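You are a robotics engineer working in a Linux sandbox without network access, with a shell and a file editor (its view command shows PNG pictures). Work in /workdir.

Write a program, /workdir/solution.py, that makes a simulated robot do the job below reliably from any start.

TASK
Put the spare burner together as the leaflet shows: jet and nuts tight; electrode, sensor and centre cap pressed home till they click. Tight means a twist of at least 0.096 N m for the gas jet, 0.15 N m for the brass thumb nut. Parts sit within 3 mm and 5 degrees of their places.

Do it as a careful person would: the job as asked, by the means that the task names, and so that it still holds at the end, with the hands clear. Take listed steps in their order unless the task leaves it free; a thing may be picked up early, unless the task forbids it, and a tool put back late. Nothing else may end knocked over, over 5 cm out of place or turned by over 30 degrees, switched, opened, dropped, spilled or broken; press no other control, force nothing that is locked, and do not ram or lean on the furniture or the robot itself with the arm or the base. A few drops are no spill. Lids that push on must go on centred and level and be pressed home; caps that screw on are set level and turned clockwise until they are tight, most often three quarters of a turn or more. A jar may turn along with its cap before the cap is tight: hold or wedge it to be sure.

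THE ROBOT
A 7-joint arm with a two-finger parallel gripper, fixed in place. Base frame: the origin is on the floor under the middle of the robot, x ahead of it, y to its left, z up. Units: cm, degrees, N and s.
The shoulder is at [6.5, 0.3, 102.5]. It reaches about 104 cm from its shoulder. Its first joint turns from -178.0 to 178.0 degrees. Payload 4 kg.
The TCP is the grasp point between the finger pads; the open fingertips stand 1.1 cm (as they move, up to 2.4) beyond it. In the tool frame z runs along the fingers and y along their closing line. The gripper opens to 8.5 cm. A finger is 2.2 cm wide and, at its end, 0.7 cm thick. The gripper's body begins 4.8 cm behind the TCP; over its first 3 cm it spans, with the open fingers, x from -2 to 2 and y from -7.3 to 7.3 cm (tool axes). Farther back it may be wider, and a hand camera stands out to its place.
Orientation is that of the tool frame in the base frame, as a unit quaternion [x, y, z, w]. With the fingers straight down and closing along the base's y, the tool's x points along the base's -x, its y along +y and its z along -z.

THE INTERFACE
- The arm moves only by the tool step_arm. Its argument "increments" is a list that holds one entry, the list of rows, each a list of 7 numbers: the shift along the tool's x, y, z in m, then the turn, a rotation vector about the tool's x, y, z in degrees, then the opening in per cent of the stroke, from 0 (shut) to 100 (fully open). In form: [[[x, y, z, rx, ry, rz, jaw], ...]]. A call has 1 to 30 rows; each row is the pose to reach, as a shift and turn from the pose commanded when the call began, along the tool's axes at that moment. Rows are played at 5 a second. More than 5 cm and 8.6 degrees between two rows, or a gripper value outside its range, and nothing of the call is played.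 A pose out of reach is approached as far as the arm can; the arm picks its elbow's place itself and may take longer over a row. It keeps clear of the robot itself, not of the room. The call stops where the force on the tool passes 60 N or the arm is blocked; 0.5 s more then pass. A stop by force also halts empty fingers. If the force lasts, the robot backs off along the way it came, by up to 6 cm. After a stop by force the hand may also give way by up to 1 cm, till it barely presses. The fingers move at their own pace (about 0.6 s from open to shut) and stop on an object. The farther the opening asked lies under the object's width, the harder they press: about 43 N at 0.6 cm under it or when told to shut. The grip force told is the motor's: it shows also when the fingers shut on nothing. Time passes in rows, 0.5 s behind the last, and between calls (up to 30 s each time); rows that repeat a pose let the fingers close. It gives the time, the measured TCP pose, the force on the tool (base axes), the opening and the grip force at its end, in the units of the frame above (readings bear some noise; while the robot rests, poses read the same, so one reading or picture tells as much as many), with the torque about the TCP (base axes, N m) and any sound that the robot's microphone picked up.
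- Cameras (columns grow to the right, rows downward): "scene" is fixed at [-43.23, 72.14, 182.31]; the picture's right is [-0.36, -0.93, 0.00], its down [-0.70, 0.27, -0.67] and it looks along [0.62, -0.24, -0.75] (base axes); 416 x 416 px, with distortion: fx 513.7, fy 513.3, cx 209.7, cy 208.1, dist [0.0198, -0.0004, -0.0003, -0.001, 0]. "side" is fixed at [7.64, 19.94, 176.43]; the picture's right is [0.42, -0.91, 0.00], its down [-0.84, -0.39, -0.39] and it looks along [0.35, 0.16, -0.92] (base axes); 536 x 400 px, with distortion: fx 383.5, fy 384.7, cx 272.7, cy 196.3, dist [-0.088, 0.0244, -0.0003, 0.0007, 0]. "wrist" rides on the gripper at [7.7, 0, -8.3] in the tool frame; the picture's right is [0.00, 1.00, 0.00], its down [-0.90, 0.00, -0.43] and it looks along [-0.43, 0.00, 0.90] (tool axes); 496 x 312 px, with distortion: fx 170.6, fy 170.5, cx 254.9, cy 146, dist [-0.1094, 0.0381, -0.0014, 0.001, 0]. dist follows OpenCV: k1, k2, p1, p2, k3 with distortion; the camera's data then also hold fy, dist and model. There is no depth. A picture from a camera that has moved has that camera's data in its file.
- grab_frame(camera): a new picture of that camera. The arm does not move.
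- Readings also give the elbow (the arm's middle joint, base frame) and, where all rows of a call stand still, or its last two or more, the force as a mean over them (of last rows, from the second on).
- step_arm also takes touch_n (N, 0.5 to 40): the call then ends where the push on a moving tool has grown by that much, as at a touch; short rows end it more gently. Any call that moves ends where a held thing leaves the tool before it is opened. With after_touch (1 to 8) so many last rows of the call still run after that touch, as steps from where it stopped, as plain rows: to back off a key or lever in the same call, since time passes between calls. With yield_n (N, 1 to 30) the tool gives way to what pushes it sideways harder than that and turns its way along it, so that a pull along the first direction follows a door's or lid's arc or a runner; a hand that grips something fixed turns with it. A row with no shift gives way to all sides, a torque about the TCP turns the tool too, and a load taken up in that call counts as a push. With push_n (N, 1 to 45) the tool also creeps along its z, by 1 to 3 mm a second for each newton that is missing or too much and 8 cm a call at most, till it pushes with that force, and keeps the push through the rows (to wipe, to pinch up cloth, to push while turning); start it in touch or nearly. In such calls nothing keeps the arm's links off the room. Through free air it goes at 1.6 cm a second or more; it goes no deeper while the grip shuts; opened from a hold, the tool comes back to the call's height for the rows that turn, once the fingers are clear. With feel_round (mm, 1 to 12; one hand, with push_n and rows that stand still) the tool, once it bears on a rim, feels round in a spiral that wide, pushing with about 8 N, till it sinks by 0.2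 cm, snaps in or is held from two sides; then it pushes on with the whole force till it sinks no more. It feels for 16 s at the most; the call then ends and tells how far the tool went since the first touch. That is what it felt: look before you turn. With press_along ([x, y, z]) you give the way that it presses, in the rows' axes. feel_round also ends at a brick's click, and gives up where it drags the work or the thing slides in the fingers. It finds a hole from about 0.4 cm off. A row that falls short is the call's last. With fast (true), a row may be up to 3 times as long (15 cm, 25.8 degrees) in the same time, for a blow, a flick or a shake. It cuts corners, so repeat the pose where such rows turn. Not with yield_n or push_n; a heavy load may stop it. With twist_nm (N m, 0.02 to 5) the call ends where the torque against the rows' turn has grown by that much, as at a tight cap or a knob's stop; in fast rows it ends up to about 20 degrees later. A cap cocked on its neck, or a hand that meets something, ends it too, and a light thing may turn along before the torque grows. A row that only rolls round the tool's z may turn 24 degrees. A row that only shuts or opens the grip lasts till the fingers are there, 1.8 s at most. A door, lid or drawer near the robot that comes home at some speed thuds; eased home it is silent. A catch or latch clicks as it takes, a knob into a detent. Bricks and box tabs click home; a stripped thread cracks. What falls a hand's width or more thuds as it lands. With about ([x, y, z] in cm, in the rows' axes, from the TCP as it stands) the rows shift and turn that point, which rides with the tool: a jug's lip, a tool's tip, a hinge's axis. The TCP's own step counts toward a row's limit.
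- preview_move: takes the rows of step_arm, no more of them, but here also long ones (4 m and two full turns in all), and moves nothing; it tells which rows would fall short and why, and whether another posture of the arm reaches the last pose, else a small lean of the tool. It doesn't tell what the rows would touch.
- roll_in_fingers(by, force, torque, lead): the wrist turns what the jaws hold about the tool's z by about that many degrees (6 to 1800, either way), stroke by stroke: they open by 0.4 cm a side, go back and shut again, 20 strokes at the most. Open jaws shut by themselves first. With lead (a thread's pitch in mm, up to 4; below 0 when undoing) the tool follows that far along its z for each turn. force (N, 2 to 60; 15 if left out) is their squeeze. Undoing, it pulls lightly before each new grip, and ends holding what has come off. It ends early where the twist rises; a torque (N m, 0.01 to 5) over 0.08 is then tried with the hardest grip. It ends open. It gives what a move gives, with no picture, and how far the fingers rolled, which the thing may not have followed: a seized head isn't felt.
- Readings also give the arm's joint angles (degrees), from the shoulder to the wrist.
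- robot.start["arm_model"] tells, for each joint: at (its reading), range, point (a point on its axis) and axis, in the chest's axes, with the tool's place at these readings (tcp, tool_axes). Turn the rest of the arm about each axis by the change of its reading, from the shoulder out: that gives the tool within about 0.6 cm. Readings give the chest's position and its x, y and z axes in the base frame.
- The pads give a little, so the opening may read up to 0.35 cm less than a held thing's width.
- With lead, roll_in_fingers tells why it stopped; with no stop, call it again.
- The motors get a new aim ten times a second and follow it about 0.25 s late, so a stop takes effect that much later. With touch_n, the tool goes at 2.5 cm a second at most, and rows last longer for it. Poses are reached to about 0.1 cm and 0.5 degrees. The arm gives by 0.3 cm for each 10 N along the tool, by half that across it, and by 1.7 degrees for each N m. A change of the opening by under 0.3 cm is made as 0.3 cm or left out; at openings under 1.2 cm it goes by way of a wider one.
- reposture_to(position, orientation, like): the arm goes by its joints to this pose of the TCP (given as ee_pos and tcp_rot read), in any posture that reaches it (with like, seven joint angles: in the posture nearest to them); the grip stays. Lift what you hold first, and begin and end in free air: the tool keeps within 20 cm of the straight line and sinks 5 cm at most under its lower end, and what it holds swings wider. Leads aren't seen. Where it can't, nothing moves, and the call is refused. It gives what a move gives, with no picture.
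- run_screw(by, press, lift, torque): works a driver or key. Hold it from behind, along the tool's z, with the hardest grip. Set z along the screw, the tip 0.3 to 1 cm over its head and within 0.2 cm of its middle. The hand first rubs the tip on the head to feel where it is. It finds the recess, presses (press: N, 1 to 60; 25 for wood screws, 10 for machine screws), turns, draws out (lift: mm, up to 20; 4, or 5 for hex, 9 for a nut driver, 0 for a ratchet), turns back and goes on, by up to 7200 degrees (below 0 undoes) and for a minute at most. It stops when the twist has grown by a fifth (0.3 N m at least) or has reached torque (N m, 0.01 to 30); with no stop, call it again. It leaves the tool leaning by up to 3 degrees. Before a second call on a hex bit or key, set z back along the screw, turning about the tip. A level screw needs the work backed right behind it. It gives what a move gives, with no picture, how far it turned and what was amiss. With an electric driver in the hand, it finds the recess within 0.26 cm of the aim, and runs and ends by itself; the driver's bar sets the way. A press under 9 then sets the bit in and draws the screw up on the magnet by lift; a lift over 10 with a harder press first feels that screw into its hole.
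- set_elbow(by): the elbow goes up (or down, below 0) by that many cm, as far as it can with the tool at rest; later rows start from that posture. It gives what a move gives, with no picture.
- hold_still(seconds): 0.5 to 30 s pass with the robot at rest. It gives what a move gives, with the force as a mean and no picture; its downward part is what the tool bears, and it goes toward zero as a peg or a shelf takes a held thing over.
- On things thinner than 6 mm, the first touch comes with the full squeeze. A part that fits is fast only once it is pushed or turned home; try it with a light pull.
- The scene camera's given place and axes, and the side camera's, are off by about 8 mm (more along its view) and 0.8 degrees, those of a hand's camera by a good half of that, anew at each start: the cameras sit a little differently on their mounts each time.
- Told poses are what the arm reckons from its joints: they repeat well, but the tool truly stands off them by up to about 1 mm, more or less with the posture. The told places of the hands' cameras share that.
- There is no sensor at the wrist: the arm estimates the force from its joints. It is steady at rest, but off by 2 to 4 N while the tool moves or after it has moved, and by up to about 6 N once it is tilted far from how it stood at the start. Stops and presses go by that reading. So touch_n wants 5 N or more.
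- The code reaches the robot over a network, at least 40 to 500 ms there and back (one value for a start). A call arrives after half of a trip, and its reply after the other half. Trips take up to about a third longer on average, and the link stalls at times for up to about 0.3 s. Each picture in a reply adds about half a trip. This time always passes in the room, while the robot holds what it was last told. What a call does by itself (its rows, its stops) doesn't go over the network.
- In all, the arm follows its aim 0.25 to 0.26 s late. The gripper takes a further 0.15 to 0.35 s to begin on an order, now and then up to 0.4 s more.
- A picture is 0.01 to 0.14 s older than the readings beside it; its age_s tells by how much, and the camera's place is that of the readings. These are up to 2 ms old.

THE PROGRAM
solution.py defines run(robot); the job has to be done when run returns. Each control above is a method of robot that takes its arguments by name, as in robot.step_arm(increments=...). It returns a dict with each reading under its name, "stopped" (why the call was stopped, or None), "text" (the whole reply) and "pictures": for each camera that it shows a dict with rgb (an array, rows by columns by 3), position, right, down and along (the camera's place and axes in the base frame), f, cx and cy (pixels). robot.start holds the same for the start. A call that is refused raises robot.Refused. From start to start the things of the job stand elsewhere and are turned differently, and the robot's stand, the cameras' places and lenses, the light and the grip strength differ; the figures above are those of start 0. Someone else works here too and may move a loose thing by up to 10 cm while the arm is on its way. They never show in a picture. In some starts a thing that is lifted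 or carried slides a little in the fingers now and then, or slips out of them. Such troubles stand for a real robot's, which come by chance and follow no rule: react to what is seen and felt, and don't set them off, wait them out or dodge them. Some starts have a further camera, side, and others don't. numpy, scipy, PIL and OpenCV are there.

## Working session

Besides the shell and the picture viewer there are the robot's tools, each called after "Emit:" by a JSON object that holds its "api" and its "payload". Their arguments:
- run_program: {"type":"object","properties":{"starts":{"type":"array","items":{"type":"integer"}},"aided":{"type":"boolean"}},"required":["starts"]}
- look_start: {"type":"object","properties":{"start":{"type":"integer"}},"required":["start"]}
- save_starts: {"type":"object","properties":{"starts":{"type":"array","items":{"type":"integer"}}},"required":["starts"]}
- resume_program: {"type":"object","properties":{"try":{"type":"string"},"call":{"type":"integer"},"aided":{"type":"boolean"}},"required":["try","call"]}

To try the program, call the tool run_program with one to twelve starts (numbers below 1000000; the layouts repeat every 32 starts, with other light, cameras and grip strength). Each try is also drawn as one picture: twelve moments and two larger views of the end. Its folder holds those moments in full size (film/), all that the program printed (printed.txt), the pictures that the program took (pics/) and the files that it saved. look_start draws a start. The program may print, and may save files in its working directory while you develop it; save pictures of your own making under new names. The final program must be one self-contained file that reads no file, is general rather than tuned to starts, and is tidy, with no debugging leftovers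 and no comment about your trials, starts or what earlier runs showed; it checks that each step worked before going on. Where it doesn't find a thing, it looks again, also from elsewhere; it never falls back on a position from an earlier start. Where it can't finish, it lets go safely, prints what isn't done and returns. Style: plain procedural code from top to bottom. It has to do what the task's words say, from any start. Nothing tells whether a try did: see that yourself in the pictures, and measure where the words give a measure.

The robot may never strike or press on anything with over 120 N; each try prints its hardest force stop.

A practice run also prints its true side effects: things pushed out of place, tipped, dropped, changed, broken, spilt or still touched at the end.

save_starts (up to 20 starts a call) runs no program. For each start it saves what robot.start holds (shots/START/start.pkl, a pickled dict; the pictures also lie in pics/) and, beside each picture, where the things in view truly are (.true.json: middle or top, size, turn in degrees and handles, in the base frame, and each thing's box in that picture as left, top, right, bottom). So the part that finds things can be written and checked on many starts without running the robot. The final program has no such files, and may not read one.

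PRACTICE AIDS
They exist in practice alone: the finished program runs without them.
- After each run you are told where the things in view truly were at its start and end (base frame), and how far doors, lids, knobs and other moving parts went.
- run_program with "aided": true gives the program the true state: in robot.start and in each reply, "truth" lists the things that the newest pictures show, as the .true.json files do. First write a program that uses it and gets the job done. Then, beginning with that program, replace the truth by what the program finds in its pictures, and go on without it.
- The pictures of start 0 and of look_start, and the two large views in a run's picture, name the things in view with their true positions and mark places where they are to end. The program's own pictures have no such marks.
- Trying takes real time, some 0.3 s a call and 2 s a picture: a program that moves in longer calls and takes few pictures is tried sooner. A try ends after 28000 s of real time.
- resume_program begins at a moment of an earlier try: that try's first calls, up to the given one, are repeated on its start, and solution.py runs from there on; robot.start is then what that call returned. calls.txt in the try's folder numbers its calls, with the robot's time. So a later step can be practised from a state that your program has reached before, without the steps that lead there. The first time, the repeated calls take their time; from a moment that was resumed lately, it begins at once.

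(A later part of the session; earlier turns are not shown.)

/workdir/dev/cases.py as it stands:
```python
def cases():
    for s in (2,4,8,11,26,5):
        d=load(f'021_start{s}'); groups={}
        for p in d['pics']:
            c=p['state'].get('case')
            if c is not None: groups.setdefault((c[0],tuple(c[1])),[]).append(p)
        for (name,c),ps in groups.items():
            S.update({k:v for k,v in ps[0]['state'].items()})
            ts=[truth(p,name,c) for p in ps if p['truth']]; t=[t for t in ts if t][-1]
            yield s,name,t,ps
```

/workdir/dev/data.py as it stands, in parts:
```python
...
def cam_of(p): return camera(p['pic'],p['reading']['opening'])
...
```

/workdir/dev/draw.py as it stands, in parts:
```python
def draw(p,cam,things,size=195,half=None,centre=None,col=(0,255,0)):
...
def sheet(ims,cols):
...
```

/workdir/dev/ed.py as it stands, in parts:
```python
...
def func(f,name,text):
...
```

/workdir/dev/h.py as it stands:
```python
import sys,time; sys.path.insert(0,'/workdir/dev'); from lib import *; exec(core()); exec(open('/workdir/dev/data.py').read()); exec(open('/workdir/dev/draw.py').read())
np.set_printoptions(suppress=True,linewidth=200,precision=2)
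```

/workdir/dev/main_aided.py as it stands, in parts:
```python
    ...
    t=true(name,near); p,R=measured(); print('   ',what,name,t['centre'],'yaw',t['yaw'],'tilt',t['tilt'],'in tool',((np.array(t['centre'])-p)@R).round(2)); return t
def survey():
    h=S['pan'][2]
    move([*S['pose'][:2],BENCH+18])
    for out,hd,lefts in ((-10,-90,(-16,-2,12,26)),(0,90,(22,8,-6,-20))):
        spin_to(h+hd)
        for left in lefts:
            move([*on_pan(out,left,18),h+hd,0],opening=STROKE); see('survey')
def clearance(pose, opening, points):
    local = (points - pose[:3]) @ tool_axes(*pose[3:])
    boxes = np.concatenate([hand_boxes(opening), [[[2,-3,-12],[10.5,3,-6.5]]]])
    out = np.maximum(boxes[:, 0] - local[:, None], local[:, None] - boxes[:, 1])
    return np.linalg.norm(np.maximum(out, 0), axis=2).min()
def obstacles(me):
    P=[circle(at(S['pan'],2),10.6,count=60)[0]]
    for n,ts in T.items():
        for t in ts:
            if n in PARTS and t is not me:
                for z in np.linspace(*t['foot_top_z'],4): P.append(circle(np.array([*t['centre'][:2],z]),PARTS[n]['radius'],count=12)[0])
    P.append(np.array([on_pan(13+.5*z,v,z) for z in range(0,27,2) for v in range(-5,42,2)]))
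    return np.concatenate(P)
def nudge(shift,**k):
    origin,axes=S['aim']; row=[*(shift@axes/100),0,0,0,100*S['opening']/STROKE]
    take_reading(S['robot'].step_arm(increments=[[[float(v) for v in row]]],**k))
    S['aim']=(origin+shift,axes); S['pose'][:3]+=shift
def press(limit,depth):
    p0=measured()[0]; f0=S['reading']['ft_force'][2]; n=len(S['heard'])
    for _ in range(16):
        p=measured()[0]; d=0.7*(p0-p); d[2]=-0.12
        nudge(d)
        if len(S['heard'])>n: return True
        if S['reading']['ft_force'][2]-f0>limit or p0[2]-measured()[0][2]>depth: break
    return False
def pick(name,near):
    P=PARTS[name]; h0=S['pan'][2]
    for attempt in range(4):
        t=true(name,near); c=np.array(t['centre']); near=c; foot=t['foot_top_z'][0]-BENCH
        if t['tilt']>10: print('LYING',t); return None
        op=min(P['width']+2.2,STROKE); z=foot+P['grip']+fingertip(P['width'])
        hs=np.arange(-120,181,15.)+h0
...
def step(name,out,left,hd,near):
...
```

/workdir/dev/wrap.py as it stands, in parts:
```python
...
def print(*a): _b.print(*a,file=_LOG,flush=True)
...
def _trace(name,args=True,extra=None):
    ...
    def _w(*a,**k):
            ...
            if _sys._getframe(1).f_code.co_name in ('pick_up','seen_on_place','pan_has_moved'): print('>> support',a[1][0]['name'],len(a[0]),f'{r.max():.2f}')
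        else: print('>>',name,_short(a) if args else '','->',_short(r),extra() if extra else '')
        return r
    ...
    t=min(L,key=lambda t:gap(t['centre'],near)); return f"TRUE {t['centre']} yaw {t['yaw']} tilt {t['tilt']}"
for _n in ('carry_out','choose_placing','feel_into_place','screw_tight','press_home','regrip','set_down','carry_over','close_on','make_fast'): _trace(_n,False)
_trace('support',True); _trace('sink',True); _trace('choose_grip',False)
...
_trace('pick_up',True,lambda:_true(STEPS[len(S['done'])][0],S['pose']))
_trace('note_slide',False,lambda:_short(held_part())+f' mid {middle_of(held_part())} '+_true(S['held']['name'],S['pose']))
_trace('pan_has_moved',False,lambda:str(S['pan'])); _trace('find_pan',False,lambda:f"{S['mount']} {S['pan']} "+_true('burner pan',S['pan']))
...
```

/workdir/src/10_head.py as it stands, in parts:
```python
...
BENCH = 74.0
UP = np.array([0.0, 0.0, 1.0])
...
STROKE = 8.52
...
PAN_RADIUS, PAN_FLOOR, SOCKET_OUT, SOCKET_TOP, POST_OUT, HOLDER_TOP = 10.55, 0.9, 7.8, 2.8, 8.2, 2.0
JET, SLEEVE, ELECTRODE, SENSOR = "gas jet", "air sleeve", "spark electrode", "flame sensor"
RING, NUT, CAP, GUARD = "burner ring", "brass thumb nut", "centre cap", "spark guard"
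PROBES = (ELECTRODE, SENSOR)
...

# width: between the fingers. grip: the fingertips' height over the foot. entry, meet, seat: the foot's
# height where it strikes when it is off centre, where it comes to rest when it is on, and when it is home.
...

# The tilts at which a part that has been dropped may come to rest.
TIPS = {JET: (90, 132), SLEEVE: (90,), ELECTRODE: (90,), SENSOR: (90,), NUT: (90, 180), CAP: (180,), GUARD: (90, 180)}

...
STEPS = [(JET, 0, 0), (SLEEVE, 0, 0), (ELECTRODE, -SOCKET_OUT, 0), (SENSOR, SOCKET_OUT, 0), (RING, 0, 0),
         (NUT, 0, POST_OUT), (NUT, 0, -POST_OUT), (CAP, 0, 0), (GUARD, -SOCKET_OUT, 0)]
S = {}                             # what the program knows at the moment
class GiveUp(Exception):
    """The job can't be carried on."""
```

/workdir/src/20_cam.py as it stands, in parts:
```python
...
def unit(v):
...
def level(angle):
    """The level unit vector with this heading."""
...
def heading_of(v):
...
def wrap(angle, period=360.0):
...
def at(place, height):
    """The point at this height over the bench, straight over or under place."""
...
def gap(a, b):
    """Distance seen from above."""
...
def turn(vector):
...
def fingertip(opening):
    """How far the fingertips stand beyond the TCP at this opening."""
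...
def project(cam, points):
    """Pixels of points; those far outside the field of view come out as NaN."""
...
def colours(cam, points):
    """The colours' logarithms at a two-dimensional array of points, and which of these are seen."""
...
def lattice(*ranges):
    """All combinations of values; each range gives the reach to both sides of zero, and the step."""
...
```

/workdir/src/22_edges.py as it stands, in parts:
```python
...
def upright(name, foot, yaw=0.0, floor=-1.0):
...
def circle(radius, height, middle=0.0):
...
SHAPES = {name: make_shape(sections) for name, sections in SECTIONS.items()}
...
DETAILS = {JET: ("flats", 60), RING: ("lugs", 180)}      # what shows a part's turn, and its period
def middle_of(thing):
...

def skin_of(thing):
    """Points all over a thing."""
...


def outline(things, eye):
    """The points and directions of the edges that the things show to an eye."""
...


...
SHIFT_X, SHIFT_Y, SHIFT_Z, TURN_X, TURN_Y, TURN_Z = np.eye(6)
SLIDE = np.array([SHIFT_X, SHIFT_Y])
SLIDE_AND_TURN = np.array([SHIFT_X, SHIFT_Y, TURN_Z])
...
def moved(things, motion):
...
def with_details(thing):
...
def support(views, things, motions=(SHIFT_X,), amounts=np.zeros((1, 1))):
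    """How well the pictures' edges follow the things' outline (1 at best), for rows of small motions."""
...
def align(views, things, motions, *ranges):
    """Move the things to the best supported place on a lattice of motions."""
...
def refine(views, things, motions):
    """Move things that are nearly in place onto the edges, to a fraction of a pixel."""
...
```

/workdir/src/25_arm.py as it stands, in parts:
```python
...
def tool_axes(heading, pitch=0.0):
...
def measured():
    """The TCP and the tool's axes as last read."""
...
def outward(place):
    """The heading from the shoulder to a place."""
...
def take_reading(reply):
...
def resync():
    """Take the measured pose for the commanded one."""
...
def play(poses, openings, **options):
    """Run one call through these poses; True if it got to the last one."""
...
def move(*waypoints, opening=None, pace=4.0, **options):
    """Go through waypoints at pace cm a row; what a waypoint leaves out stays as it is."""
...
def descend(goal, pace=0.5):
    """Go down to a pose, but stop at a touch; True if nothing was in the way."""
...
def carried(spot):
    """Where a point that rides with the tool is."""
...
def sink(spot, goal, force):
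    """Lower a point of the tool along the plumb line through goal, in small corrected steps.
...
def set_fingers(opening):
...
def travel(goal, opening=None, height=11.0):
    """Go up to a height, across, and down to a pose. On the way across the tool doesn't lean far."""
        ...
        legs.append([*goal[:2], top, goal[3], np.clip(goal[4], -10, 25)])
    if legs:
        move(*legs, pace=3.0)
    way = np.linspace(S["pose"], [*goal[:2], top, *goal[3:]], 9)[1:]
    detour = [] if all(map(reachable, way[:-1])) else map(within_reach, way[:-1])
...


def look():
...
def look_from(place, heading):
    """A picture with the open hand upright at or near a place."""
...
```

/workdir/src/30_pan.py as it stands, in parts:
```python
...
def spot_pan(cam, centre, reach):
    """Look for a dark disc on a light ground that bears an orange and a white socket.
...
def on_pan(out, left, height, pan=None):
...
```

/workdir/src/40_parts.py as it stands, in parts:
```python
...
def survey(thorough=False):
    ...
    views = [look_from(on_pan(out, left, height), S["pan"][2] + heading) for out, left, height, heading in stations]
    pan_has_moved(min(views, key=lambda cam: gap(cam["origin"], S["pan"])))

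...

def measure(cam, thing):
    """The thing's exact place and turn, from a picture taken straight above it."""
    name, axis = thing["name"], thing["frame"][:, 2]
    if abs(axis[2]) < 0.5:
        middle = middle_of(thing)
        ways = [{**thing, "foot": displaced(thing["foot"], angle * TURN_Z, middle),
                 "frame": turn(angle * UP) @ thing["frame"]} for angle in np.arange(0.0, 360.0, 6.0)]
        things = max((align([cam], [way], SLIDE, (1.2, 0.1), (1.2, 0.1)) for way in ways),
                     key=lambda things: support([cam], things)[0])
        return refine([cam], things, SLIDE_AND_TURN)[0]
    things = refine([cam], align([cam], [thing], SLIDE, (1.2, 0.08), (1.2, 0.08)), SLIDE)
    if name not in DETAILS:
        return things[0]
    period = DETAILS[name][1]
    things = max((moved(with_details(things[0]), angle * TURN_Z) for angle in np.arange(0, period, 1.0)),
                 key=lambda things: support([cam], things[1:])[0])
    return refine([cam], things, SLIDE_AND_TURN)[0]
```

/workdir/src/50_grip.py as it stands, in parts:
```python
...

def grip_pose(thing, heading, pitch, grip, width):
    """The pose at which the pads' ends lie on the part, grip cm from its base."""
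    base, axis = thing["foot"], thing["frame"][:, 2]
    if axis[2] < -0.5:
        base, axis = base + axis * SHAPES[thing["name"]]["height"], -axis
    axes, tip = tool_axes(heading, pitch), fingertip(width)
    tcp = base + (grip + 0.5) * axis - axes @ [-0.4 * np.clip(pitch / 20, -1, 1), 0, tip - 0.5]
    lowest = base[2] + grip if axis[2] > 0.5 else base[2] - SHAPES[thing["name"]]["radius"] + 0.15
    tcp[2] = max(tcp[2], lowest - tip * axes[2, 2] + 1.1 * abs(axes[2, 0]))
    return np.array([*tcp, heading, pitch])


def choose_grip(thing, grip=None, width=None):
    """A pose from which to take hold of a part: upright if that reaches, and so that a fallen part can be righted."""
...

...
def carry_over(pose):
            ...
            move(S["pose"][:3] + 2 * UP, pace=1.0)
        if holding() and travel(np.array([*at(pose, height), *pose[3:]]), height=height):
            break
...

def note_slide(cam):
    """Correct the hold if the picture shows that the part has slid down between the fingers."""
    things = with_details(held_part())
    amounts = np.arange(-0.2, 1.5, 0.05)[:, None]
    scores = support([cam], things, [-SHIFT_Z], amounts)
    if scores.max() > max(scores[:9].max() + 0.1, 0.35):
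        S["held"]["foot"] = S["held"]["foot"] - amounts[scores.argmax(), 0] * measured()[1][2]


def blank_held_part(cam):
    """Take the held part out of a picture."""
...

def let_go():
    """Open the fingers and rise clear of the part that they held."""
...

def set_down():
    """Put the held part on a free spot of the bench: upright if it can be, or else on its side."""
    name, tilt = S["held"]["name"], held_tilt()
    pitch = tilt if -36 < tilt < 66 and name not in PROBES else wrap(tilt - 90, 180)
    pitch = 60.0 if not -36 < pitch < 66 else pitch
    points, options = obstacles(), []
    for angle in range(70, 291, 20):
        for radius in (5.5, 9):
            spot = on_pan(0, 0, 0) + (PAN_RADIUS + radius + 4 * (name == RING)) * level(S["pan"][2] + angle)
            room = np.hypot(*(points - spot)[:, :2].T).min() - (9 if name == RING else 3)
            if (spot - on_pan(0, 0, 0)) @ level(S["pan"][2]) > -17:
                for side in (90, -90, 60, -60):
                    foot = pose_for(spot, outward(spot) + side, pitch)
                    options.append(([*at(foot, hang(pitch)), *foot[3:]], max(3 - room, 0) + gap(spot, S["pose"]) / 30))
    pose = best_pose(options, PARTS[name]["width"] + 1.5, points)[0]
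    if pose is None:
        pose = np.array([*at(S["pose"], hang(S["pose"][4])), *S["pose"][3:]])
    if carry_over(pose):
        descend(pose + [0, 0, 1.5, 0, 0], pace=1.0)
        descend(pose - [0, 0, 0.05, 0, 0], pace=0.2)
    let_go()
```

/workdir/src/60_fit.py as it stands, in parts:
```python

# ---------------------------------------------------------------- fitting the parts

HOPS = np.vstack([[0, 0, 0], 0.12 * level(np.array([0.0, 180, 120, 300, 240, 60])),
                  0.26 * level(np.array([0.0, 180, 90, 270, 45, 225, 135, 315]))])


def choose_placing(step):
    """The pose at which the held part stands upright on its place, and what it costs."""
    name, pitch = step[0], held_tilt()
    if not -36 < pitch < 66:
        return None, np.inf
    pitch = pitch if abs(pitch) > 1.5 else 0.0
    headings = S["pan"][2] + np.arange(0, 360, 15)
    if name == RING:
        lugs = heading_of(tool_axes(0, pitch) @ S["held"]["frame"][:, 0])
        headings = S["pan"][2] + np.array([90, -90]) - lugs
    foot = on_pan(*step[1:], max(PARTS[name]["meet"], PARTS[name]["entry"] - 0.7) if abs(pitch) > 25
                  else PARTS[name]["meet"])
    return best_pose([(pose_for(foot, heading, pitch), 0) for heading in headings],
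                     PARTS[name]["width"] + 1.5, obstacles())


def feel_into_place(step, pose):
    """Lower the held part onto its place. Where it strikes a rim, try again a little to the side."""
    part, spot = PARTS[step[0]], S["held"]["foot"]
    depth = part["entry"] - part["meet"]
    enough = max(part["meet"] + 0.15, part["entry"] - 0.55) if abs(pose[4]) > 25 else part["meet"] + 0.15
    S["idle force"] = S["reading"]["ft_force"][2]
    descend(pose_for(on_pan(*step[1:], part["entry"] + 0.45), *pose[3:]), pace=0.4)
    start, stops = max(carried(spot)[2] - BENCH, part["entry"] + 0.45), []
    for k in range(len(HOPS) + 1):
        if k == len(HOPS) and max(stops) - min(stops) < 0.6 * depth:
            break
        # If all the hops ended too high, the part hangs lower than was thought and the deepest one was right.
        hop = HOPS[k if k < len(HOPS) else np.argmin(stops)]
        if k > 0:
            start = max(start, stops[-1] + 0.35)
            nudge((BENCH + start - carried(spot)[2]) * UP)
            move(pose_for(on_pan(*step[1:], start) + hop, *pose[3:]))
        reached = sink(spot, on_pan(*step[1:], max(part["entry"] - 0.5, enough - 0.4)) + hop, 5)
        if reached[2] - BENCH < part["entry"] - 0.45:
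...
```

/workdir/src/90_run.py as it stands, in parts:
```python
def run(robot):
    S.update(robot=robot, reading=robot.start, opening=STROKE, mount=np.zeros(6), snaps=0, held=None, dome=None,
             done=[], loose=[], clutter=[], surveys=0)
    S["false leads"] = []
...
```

```bash
cd /workdir && python3 - <<'E'
import sys; sys.path.insert(0,'/workdir/dev'); from ed import *
s=open('src/10_head.py').read()
a=s.index('# width: between'); b=s.index('# The tilts at')
s=s[:a]+'''# width: between the fingers. grip: the fingertips' height over the foot; lift: the same for carrying, where it
# differs. entry, meet, seat: the foot's height where it strikes the rim when it is off centre, where it comes
# to rest when it is on, and when it is home. aside: an offset at which it surely strikes that rim.
# lead, torque: for screwing. shoulder: where a push fit can be pressed from above.
PARTS = {
    JET: dict(width=2.15, grip=0.2, entry=2.4, meet=1.98, seat=1.5, aside=0.6, lead=1.5, torque=0.2),
    SLEEVE: dict(width=3.75, grip=1.2, entry=1.5, meet=0.92, seat=0.92, aside=0.3),
    ELECTRODE: dict(width=1.3, grip=1.85, entry=2.8, meet=1.62, seat=1.55, aside=0.7, shoulder=4.0),
    SENSOR: dict(width=1.3, grip=1.85, entry=2.8, meet=1.62, seat=1.55, aside=0.7, shoulder=3.1),
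    RING: dict(width=3.6, grip=1.5, entry=5.0, meet=3.76, seat=3.76, aside=0.6),
    NUT: dict(width=2.4, grip=1.1, lift=0.5, entry=5.0, meet=4.74, seat=4.1, aside=0.5, lead=1.0, torque=0.28),
    CAP: dict(width=4.8, grip=0.25, entry=6.85, meet=6.38, seat=6.2, aside=0.65, shoulder=1.4),
    GUARD: dict(width=2.9, grip=4.5, entry=2.8, meet=0.9, seat=0.9, aside=0.42),
}

'''+s[b:]
s=s.replace('''# The tilts at which a part that has been dropped may come to rest.
TIPS = {JET: (90, 132), SLEEVE: (90,), ELECTRODE: (90,), SENSOR: (90,), NUT: (90, 180), CAP: (180,), GUARD: (90, 180)}''',
'''# The tilts at which a dropped part may come to rest, and the tilt from which a part falls back on its foot.
TIPS = {JET: (90, 132), SLEEVE: (90,), ELECTRODE: (90,), SENSOR: (90,), NUT: (90, 180), GUARD: (90,)}
STEADY = {JET: 55, SLEEVE: 45, RING: 45, NUT: 15, CAP: 45, GUARD: 12}''')
open('src/10_head.py','w').write(s)

sub('22_edges.py','''def skin_of(thing):''','''def tilt_of(thing):
    return float(np.degrees(np.arccos(np.clip(thing["frame"][2, 2], -1, 1))))


def skin_of(thing):''')
sub('22_edges.py','''def outline(things, eye):''','''def blank_out(cam, thing):
    """Take a thing out of a picture."""
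    pixels = project(cam, skin_of(thing))
    pixels = pixels[np.isfinite(pixels).all(1)].astype(np.int32)
    for layers in (cam["light"], cam["grain"]) * (len(pixels) > 2):
        cv2.fillConvexPoly(layers, cv2.convexHull(pixels), 0)


def outline(things, eye):''')

func('30_pan.py','pan_has_moved','''
def pan_has_moved(cam, weight):
    """Check the pan against a new picture. A clear shift is taken over in full, a slight one by this weight."""
    for pan in (S["pan"], None):
        if pan is None:
            pan = spot_pan(cam, S["pan"], 12)[1]
            if pan is None:
                break
            pan = pan_pose(trace_pan(cam, pan), S["pan"])
        things = align([cam], burner_in_view(pan), SLIDE_AND_TURN, (0.8, 0.1), (0.8, 0.1), (4, 0.5))
        things = refine([cam], things, SLIDE_AND_TURN)
        if support([cam], things)[0] > 0.35:
            change = pan_pose(things, S["pan"]) - S["pan"]
            shifted = np.hypot(*change[:2]) > 0.22 or abs(change[2]) > 1.0
            S["pan"] = S["pan"] + (1 if shifted else weight) * change
            return shifted
    return False
''')

func('40_parts.py','survey','''
def survey():
    """Look over the bench from two sides and list the parts that are still loose.

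    If the next part has gone astray, it is also sought in the pan and fallen over.
    """
    wanted = [step[0] for step in STEPS if step not in S["done"]]
    astray, shift = wanted[0] in S["astray"], (0, 4, -4)[S["surveys"] % 3]
    S["surveys"] += 1
    stations = [(-10 + shift, left + shift, 18, -90) for left in (-16, -2, 12, 26)]
    stations += [(shift / 2, left + shift, 18, 90) for left in (22, 8, -6, -20)]
    stations += [(-4, -8, 11, 90), (0, 3, 11, 90), (-5, 0, 11, 0), (-13, 0, 11, 0)] * astray
    views = [look_from(on_pan(out, left, height), S["pan"][2] + heading) for out, left, height, heading in stations]
    pan_has_moved(min(views, key=lambda cam: gap(cam["origin"], S["pan"])), 0)
    for cam in views:
        for thing in fitted_parts():
            blank_out(cam, thing)

    places = lattice((32, 4), (36, 4)).reshape(-1, 2)
    bench = [on_pan(out, left, 0) for out, left in places
             if np.hypot(out, left) > 9 and out < (29 if left < -2 else 13)]
    sightings = [thing for name in dict.fromkeys(wanted) for thing in scan(views, standing(name), bench)]
    if astray:
        name = wanted[0]
        ways = fallen(name, 15 if SHAPES[name]["height"] > 3 else 30)
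        pan = [on_pan(out, left, PAN_FLOOR) for out, left in places if np.hypot(out, left) < 12]
        inside = scan(views, ways + standing(name) * (name not in PROBES), pan)
        sightings += scan(views, ways, bench)
        sightings += [thing for thing in inside if gap(middle_of(thing), S["pan"]) < PAN_RADIUS - 1
                      and all(gap(middle_of(thing), piece["foot"]) > 1.2 for piece in pan_pieces(S["pan"]))]
    S["loose"] = sort_out(sightings, wanted)

    probes = [thing["foot"] for thing in S["loose"] if thing["floor"] == HOLDER_TOP]
    if len(probes) == 2 and gap(*probes) < 7:
        along = unit(probes[1] - probes[0])
        S["clutter"] = list(at(np.mean(probes, 0), HOLDER_TOP)
                            + lattice((5.5, 1.1), (2.2, 1.1)).reshape(-1, 2) @ [along, np.cross(UP, along)])
''')
func('40_parts.py','measure','''
def measure(cam, thing):
    """The exact place and turn of a standing part, from a picture taken straight above it."""
    things = refine([cam], align([cam], [thing], SLIDE, (1.2, 0.08), (1.2, 0.08)), SLIDE)
    if thing["name"] not in DETAILS:
        return things[0]
    period = DETAILS[thing["name"]][1]
    things = max((moved(with_details(things[0]), angle * TURN_Z) for angle in np.arange(0, period, 1.0)),
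                 key=lambda things: support([cam], things[1:])[0])
    return refine([cam], things, SLIDE_AND_TURN)[0]


def end_shade(views, middle, facing):
    """How bright the darker part of a round end is, in the pictures that face it."""
    disc = middle + 0.7 * circle(1, 0)[:, [0, 1]] @ [np.cross(UP, facing), UP]
    light = [light[seen] for cam in views if unit(cam["origin"] - middle) @ facing > 0.25
             for light, seen in [colours(cam, disc[None])] if seen.any()]
    return np.percentile(np.vstack(light).mean(1), 30) if light else S["grey"].mean()


def resting(views, thing):
    """How a part that may have fallen over rests, from pictures taken all round it."""
    def merit(things):
        return support(views, things)[0] + 0.08 * (abs(tilt_of(things[0]) - 90) < 60)

    name, place = thing["name"], middle_of(thing)
    shift = np.array([*place[:2], PAN_FLOOR * (gap(place, S["pan"]) < PAN_RADIUS), 0, 0, 0])
    ways = [align(views, moved([way], shift), SLIDE, (2.1, 0.15), (2.1, 0.15))
            for way in standing(name) + fallen(name, 12)]
    ways = [refine(views, things, SLIDE_AND_TURN) for things in sorted(ways, key=merit)[-6:]]
    thing = max(ways, key=merit)[0]
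    if name == GUARD and tilt_of(thing) > 30:
        # Its outline is the same both ways round; the foot is the open, dark end.
        axis = thing["frame"][:, 2]
        top = thing["foot"] + SHAPES[name]["height"] * axis
        if end_shade(views, top, axis) < end_shade(views, thing["foot"], -axis):
            thing = {**thing, "foot": top, "frame": turn(180 * UP) @ thing["frame"]}
    return thing
''')

func('50_grip.py','grip_pose','''
def grip_pose(thing, heading, pitch, grip, width):
    """The pose at which the pads' ends lie on the part, grip cm from its foot."""
    axes, tip = tool_axes(heading, pitch), fingertip(width)
    tcp = thing["foot"] + (grip + 0.5) * thing["frame"][:, 2] - axes @ [-0.4 * np.clip(pitch / 20, -1, 1), 0, tip - 0.5]
    lowest = skin_of(thing)[:, 2].min() + (grip if tilt_of(thing) < 30 else 0.15)
    tcp[2] = max(tcp[2], lowest - tip * axes[2, 2] + 1.1 * abs(axes[2, 0]))
    return np.array([*tcp, heading, pitch])
''')
func('50_grip.py','choose_grip','''
def choose_grip(thing, grip, width):
    """A pose from which to take hold of a part: upright if that reaches, and so that a fallen part can be righted."""
    name, (across, _, axis) = thing["name"], thing["frame"].T
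    headings = heading_of(across) + 90 + np.arange(0, 360, 60 if name == JET else 15)
    if tilt_of(thing) < 30:
        ways = [(heading, pitch, abs(pitch) / 8) for pitch in (0, 10, 20, -10, 30, -20, 40, -30) for heading in headings]
        if name == RING:
            ways = [(h, pitch, cost + abs(wrap(h - headings[0], 180)) / 150) for h, pitch, cost in ways]
    elif tilt_of(thing) > 150:
        ways = [(heading, pitch, cost) for pitch, cost in ((-30, 0), (-20, 2), (0, 5)) for heading in headings]
    else:
        along = heading_of(axis)
        ways = [(along, -30, 0), (along, -20, 1), (along + 180, 60, 1.5)]
        ways += [(along + back, pitch, 5 + abs(pitch) / 30) for back in (0, 180) for pitch in (0, 20, -20)]
    options = [(grip_pose(thing, heading, pitch, grip, width), cost) for heading, pitch, cost in ways]
    return best_pose(options, width + 1.5, obstacles(thing))[0]
''')
func('50_grip.py','pick_up','''
def look_round(place):
    """Slanting pictures of a place from four sides, as far as the hand has room."""
    views, points = [], obstacles()
    for side in outward(place) + np.array([-130, -45, 45, 130]):
        options = [([*at(place + off * level(side + change), 9.5), side + change, 0], abs(change) / 50 + (7 - off) / 4)
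                   for change in (0, 20, -20) for off in (7, 3, -1, -5)]
        pose, cost = best_pose(options, STROKE, points)
        if cost < 5 and travel(pose, STROKE):
            views.append(look())
    return views


def pick_up(thing):
    """Measure a part from close by, look once more just before the grip, and take hold of it."""
    name, views, width = thing["name"], [], PARTS[thing["name"]]["width"]
    if name in S["astray"] and name in TIPS:
        views = look_round(middle_of(thing))
        thing.update(resting(views, thing) if views else {})
    stands = tilt_of(thing) < 30
    grip = PARTS[name].get("lift" if stands else "grip", PARTS[name]["grip"])
    pose = choose_grip(thing, grip, width)
    lookout = pose_over(middle_of(thing), pose[3]) if stands and pose is not None else None
    if lookout is not None:
        travel(lookout, min(width + 1.5, STROKE))
        views = [look()]
        thing.update(measure(views[0], thing))
        pose = choose_grip(thing, grip, width)
    if pose is None or support(views, [thing])[0] < 0.28:
        S["false leads"].append((name, middle_of(thing)))
        return False
    if not travel(hover_over(thing, pose), min(width + 1.5, STROKE)):
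        return False
    views.append(look())
    if support(views[-1:], [thing], SLIDE, lattice((0.2, 0.05), (0.2, 0.05)).reshape(-1, 2)).max() < 0.24:
        return False
    if stands:
        thing.update(refine(views, with_details(thing), SLIDE_AND_TURN if name in DETAILS else SLIDE)[0])
    return close_on(thing, grip_pose(thing, *pose[3:], grip, width))
''')
func('50_grip.py','note_slide','''
def note_slide(cam):
    """Correct the hold by a picture, in case the part has slid or turned between the fingers."""
    motions = np.array([SHIFT_X, SHIFT_Y, SHIFT_Z, TURN_Z])
    things = align([cam], with_details(held_part()), motions, (0.3, 0.15), (0.3, 0.15), (1.0, 0.1), (5, 1))
    things = refine([cam], things, motions)
    if support([cam], things)[0] > 0.35:
        tcp, axes = measured()
        S["held"].update(foot=(things[0]["foot"] - tcp) @ axes, frame=axes.T @ things[0]["frame"])
''')
s=open('src/50_grip.py').read()
a=s.index('def blank_held_part'); b=s.index('def let_go')
open('src/50_grip.py','w').write(s[:a]+s[b:])
func('50_grip.py','set_down','''
def set_down():
    """Put the held part on a free spot of the bench: on its foot if it can be, or else on its side."""
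    name, tilt = S["held"]["name"], held_tilt()
    pitch = np.clip(tilt, -30, 60)
    if abs(tilt - pitch) >= STEADY.get(name, 0):
        pitch = min((np.clip(tilt + side, -30, 60) for side in (90, -90)), key=lambda p: abs(abs(tilt - p) - 90))
    points, options = obstacles(), []
    for angle in range(70, 291, 20):
        for radius in (5.5, 9):
            spot = on_pan(0, 0, 0) + (PAN_RADIUS + radius + 4 * (name == RING)) * level(S["pan"][2] + angle)
            room = np.hypot(*(points - spot)[:, :2].T).min() - (9 if name == RING else 3)
            if (spot - on_pan(0, 0, 0)) @ level(S["pan"][2]) > -14:
                for side in (90, -90, 60, -60, 120, -120):
                    pose = pose_for(spot, outward(spot) + side, pitch)
                    options.append(([*at(pose, hang(pitch)), *pose[3:]], max(3 - room, 0) + gap(spot, S["pose"]) / 30))
    pose = best_pose(options, PARTS[name]["width"] + 1.5, points)[0]
    if pose is None:
        pose = np.array([*at(S["pose"], hang(S["pose"][4])), *S["pose"][3:]])
    if carry_over(pose):
        descend(pose + [0, 0, 1.5, 0, 0], pace=1.0)
        S["idle force"] = S["reading"]["ft_force"][2]
        sink(np.zeros(3), pose[:3] - 0.1 * UP, 5)
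        S["loose"].insert(0, let_go())
    S["held"] = None
''')

open('src/60_fit.py','w').write('''

# ---------------------------------------------------------------- fitting the parts

def rest_height(name, pitch):
    """How low the held part's foot goes on its place; steeply leaning fingers let it only part of the way in."""
    return PARTS[name]["entry"] - 0.7 if pitch > 35 and name in PROBES else PARTS[name]["meet"]


def choose_placing(step):
    """The pose at which the held part stands upright on its place, and what it costs."""
    name, pitch = step[0], held_tilt()
    if not -36 < pitch < (73 if name in PROBES else 43):
        return None, np.inf
    pitch = pitch if abs(pitch) > 1.5 else 0.0
    headings = S["pan"][2] + np.arange(0, 360, 15)
    if name == RING:
        lugs = heading_of(tool_axes(0, pitch) @ S["held"]["frame"][:, 0])
        headings = S["pan"][2] + np.array([90, -90]) - lugs
    foot = on_pan(*step[1:], rest_height(name, pitch))
    return best_pose([(pose_for(foot, heading, pitch), 0) for heading in headings],
                     PARTS[name]["width"] + 1.5, obstacles())


def lower_onto(place, entry, rest):
    """Bring the held part's foot over a place and lower it till it bears; returns its height."""
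    spot = S["held"]["foot"]
    move(pose_for(at(place, carried(spot)[2] - BENCH), *S["pose"][3:]))
    reached = sink(spot, at(place, max(entry - 0.5, rest - 0.25)), 5)
    if reached[2] < BENCH + entry - 0.45:
        reached = sink(spot, at(reached, rest), 6)
    return reached[2] - BENCH


def feel_into_place(step, pose):
    """Lower the held part onto its place; True if it is on."""
    part, place, snaps = PARTS[step[0]], on_pan(*step[1:], 0), S["snaps"]
    entry, rest = part["entry"], rest_height(step[0], pose[4])
    enough = rest + max(0.15, 0.2 * (entry - rest))
    S["idle force"] = S["reading"]["ft_force"][2]
    descend(pose_for(at(place, entry + 0.9), *pose[3:]), pace=0.4)
    if lower_onto(place, entry, rest) < enough or S["snaps"] > snaps or not holding():
        return holding()

    # It bears on the rim, or else it has slid down between the fingers. A touch off to the side tells which.
    move(S["pose"][:3] + (entry - rest + 0.3) * UP, pace=0.5)
    slide = lower_onto(place + part["aside"] * level(pose[3] + 90), entry, entry) - entry
    S["held"]["foot"] = S["held"]["foot"] - max(slide, 0) * measured()[1][2]
    move(S["pose"][:3] + 0.5 * UP, pace=0.5)
    if not holding() or lower_onto(place, entry, rest) < enough or S["snaps"] > snaps:
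        return holding()

    play([S["pose"]] * 2, [S["opening"]] * 2, push_n=7, feel_round=3.5, press_along=(-UP @ S["aim"][1]).tolist())
    foot = held_part()["foot"]
    sank = "sank" in S["reading"]["text"] and foot[2] < BENCH + enough and gap(foot, place) < 0.6
    return holding() and (sank or S["snaps"] > snaps)


def put_on(step):
    """Carry the held part to its place, check the pan and the hold there, and set it on; True if it is on."""
    checked = False
    for _ in range(6):
        pose, cost = choose_placing(step)
        if cost > 10 or not carry_over(pose):
            break
        if checked and feel_into_place(step, pose):
            return True
        if checked:
            checked = False
            continue
        cam = look()
        if step[0] == RING:
            note_slide(cam)
        blank_out(cam, held_part())
        checked = not pan_has_moved(cam, 0.5)
    return False


def leave_on_place(step):
    """Let go of the step's part if it is held; returns it as it stands on its place."""
    thing = seated(step, PARTS[step[0]]["meet"])
    if S["held"] is not None:
        felt = let_go()
        thing.update(foot=np.array([*felt["foot"][:2], thing["foot"][2]]), frame=turn(heading_of(felt["frame"][:, 0]) * UP))
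    return thing


def grip_on_place(thing):
    """Take hold of a part that stands on its place, with the hand as upright as can be."""
    part = PARTS[thing["name"]]
    pose = choose_grip(thing, part["grip"], part["width"])
    return pose is not None and travel(hover_over(thing, pose), part["width"] + 1.5, 0) and close_on(thing, pose)


def screw_tight(step):
    """Take a fresh grip, and turn the part clockwise till the twist has risen to its torque."""
    part, tight = PARTS[step[0]], False
    if grip_on_place(leave_on_place(step)):
        for _ in range(4):
            reply = take_reading(S["robot"].roll_in_fingers(by=1800, force=15, torque=part["torque"], lead=part["lead"]))
            resync()
            S["opening"] = reply["opening"]
            tight = "rose to the torque" in reply["text"]
            if tight or reply["stopped"] or abs(reply["opening"] - part["width"] - 1) > 0.6:
                break
        let_go()
    return tight


def press_home(step, snaps):
    """Push the part till it snaps in: in the grip at first, and if it slides there, from above."""
    part = PARTS[step[0]]
    if S["held"] is not None and abs(S["pose"][4]) <= 25 and S["snaps"] == snaps:
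        spot = S["held"]["foot"]
        sink(spot, at(carried(spot), part["seat"] - 0.3), 24)
    thing = leave_on_place(step)
    for _ in range(2):
        pose = choose_grip(thing, part["shoulder"] + 0.25, 0.4)
        if S["snaps"] > snaps or pose is None or not travel(hover_over(thing, pose), 2.0, 0):
            break
        descend(pose)
        set_fingers(0)
        S["idle force"] = S["reading"]["ft_force"][2]
        sink(np.zeros(3), measured()[0] - 1.2 * UP, 32)
        set_fingers(2.0)
        move(hover_over(thing, pose), pace=1.0)
    return S["snaps"] > snaps


def seen_on_place(step):
    """The step's part as it is seen on its place, or None. In doubt the camera looks from further sides."""
    views = []
    for heading in (None, 90, -90):
        if heading is not None:
            views.append(look_from(on_pan(*step[1:], 12), S["pan"][2] + heading))
            pan_has_moved(views[-1], 0)
        things = with_details(seated(step, PARTS[step[0]]["seat"]))[:1 + (step[0] == RING)]
        views = views or [look()]
        found = align(views, things, np.eye(3, 6), (0.2, 0.1), (0.2, 0.1), (1.3, 0.05))
        score = support(views, found)[0]
        if score > 0.36 and abs(found[0]["foot"][2] - things[0]["foot"][2]) < 0.3:
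            break
    return found[0] if score > 0.28 else None


def make_fast(step, snaps):
    """Finish a step whose part is on its place; True if it is home. One that won't go home is taken off again."""
    part = PARTS[step[0]]
    if "shoulder" in part and press_home(step, snaps):
        return True
    if "lead" in part:
        fast = screw_tight(step) or screw_tight(step)
    else:
        fast = "shoulder" not in part
        leave_on_place(step)
    thing = seen_on_place(step)
    if thing is None:
        return False
    if fast and thing["foot"][2] < BENCH + part["seat"] + 0.35:
        return True
    if "shoulder" in part or (fast and "lead" in part):
        raise GiveUp(f"the {step[0]} is on its place but won't go home")
    grip_on_place(thing)
    return False


def carry_out(step):
    """Do one step of the leaflet, fetching the part anew whenever it isn't where it should be."""
    name, blanks = step[0], 0
    for _ in range(18):
        if all(thing["name"] != name for thing in S["loose"]):
            survey()
        thing = next((thing for thing in S["loose"] if thing["name"] == name), None)
        if thing is None:
            blanks += 1
            if blanks == 4:
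                break
            S["false leads"] *= name not in S["astray"]
            S["astray"].add(name)
            continue
        taken, snaps = pick_up(thing), S["snaps"]
        S["loose"] = [other for other in S["loose"] if other is not thing]
        if not taken:
            continue
        on = put_on(step)
        if not on and not holding():
            S["held"] = None
            on = gap(S["pose"], on_pan(*step[1:], 0)) < 4 and seen_on_place(step) is not None
        if on and make_fast(step, snaps):
            S["done"].append(step)
            return
        if holding():
            set_down()
        S["astray"].add(name)
    raise GiveUp(f"the {name} couldn't be fetched and fitted")
''')
sub('90_run.py','surveys=0)','astray=set(), surveys=0)')
sub('50_grip.py','''        if holding() and travel(np.array([*at(pose, height), *pose[3:]]), height=height):''','''        if not holding() or travel(np.array([*at(pose, height), *pose[3:]]), height=height):''')
sub('25_arm.py','''    if legs:
        move(*legs, pace=3.0)
''','''    if legs and not move(*legs, pace=3.0) and S["reading"]["stopped"]:
        return False
''')
E
sed -i "s/'regrip',/'grip_on_place','lower_onto',/; s/_trace('note_slide',False/_trace('resting',False,lambda:_true(STEPS[len(S['done'])][0],S['pose'])); _trace('blank_out',False,lambda:(_short(held_part())+f' mid {middle_of(held_part())} '+_true(S['held']['name'],S['pose'])) if S['held'] else None); _trace('note_slide',False/" dev/wrap.py
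sed -i "s/        else: print('>>',name/        elif name=='blank_out' and S['held'] is None: pass\n        else: print('>>',name/" dev/wrap.py
cat > dev/t.py <<'E'
exec(open('/workdir/dev/h.py').read()); exec(open('/workdir/dev/cases.py').read())
rng=np.random.default_rng(0); ims=[]
for s,name,t,ps in cases():
    if name not in TIPS: continue
    V=[cam_of(p) for p in ps][2::2]; c=np.array(t['centre'])+rng.uniform(-1.2,1.2,3)
    th=resting(V,upright(name,c)); 
    if t['tilt']>5 or tilt_of(th)>5:
        o=''
        if name==GUARD: ax=th['frame'][:,2]; o=(end_shade(V,th['foot'],-ax),end_shade(V,th['foot']+6.2*ax,ax),S['grey'].mean())
        print(s,name,t['tilt'],round(tilt_of(th)),middle_of(th)-t['centre'],support(V,[th]),o)
        ims.append(draw(ps[0],cam_of(ps[0]),[th],size=150,half=3.5,centre=np.array(t['centre']))); q=project(cam_of(ps[0]),th['foot'])
sheet(ims,9)
E
python3 dev/t.py
```

```text
2 brass thumb nut 90 90 [-0.08  0.09  0.03] [0.43] 
2 brass thumb nut 90 90 [-0.12  0.05  0.03] [0.48] 
4 brass thumb nut 180 180 [ 0.09 -0.01 -0.01] [0.6] 
4 spark electrode 90 90 [ 0.15 -0.08 -0.05] [0.42] 
8 brass thumb nut 90 90 [0.03 0.08 0.03] [0.49] 
8 brass thumb nut 90 90 [ 0.06 -0.06  0.03] [0.44] 
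8 spark electrode 90 90 [ 0.04  0.02 -0.05] [0.37] 
8 air sleeve 180 0 [0.08 0.04 0.  ] [0.63] 
8 gas jet 132 132 [ 0.11  0.02 -0.  ] [0.56] 
11 brass thumb nut 180 180 [-0.03  0.05 -0.01] [0.63] 
11 brass thumb nut 90 90 [ 0.06 -0.03  0.03] [0.52] 
11 spark electrode 90 90 [-0.06  0.04 -0.05] [0.38] 
11 spark guard 90 90 [ 0.13  0.04 -0.08] [0.46] (np.float32(3.5278559), np.float32(4.2356), np.float32(4.312584))
11 gas jet 132 132 [ 0.05 -0.   -0.  ] [0.59] 
26 brass thumb nut 90 90 [0.2  0.01 0.03] [0.5] 
26 spark guard 90 90 [ 0.13 -0.01 -0.08] [0.5] (np.float32(3.2773192), np.float32(4.1558247), np.float32(4.0682025))
26 brass thumb nut 90 90 [ 0.08 -0.01  0.03] [0.52] 
5 brass thumb nut 180 180 [ 0.03  0.08 -0.01] [0.57] 
5 brass thumb nut 180 180 [-0.01 -0.02 -0.01] [0.64] 
5 spark guard 90 90 [ 0.04  0.04 -0.08] [0.53] (np.float32(3.7330718), np.float32(4.359858), np.float32(4.3767066))
```

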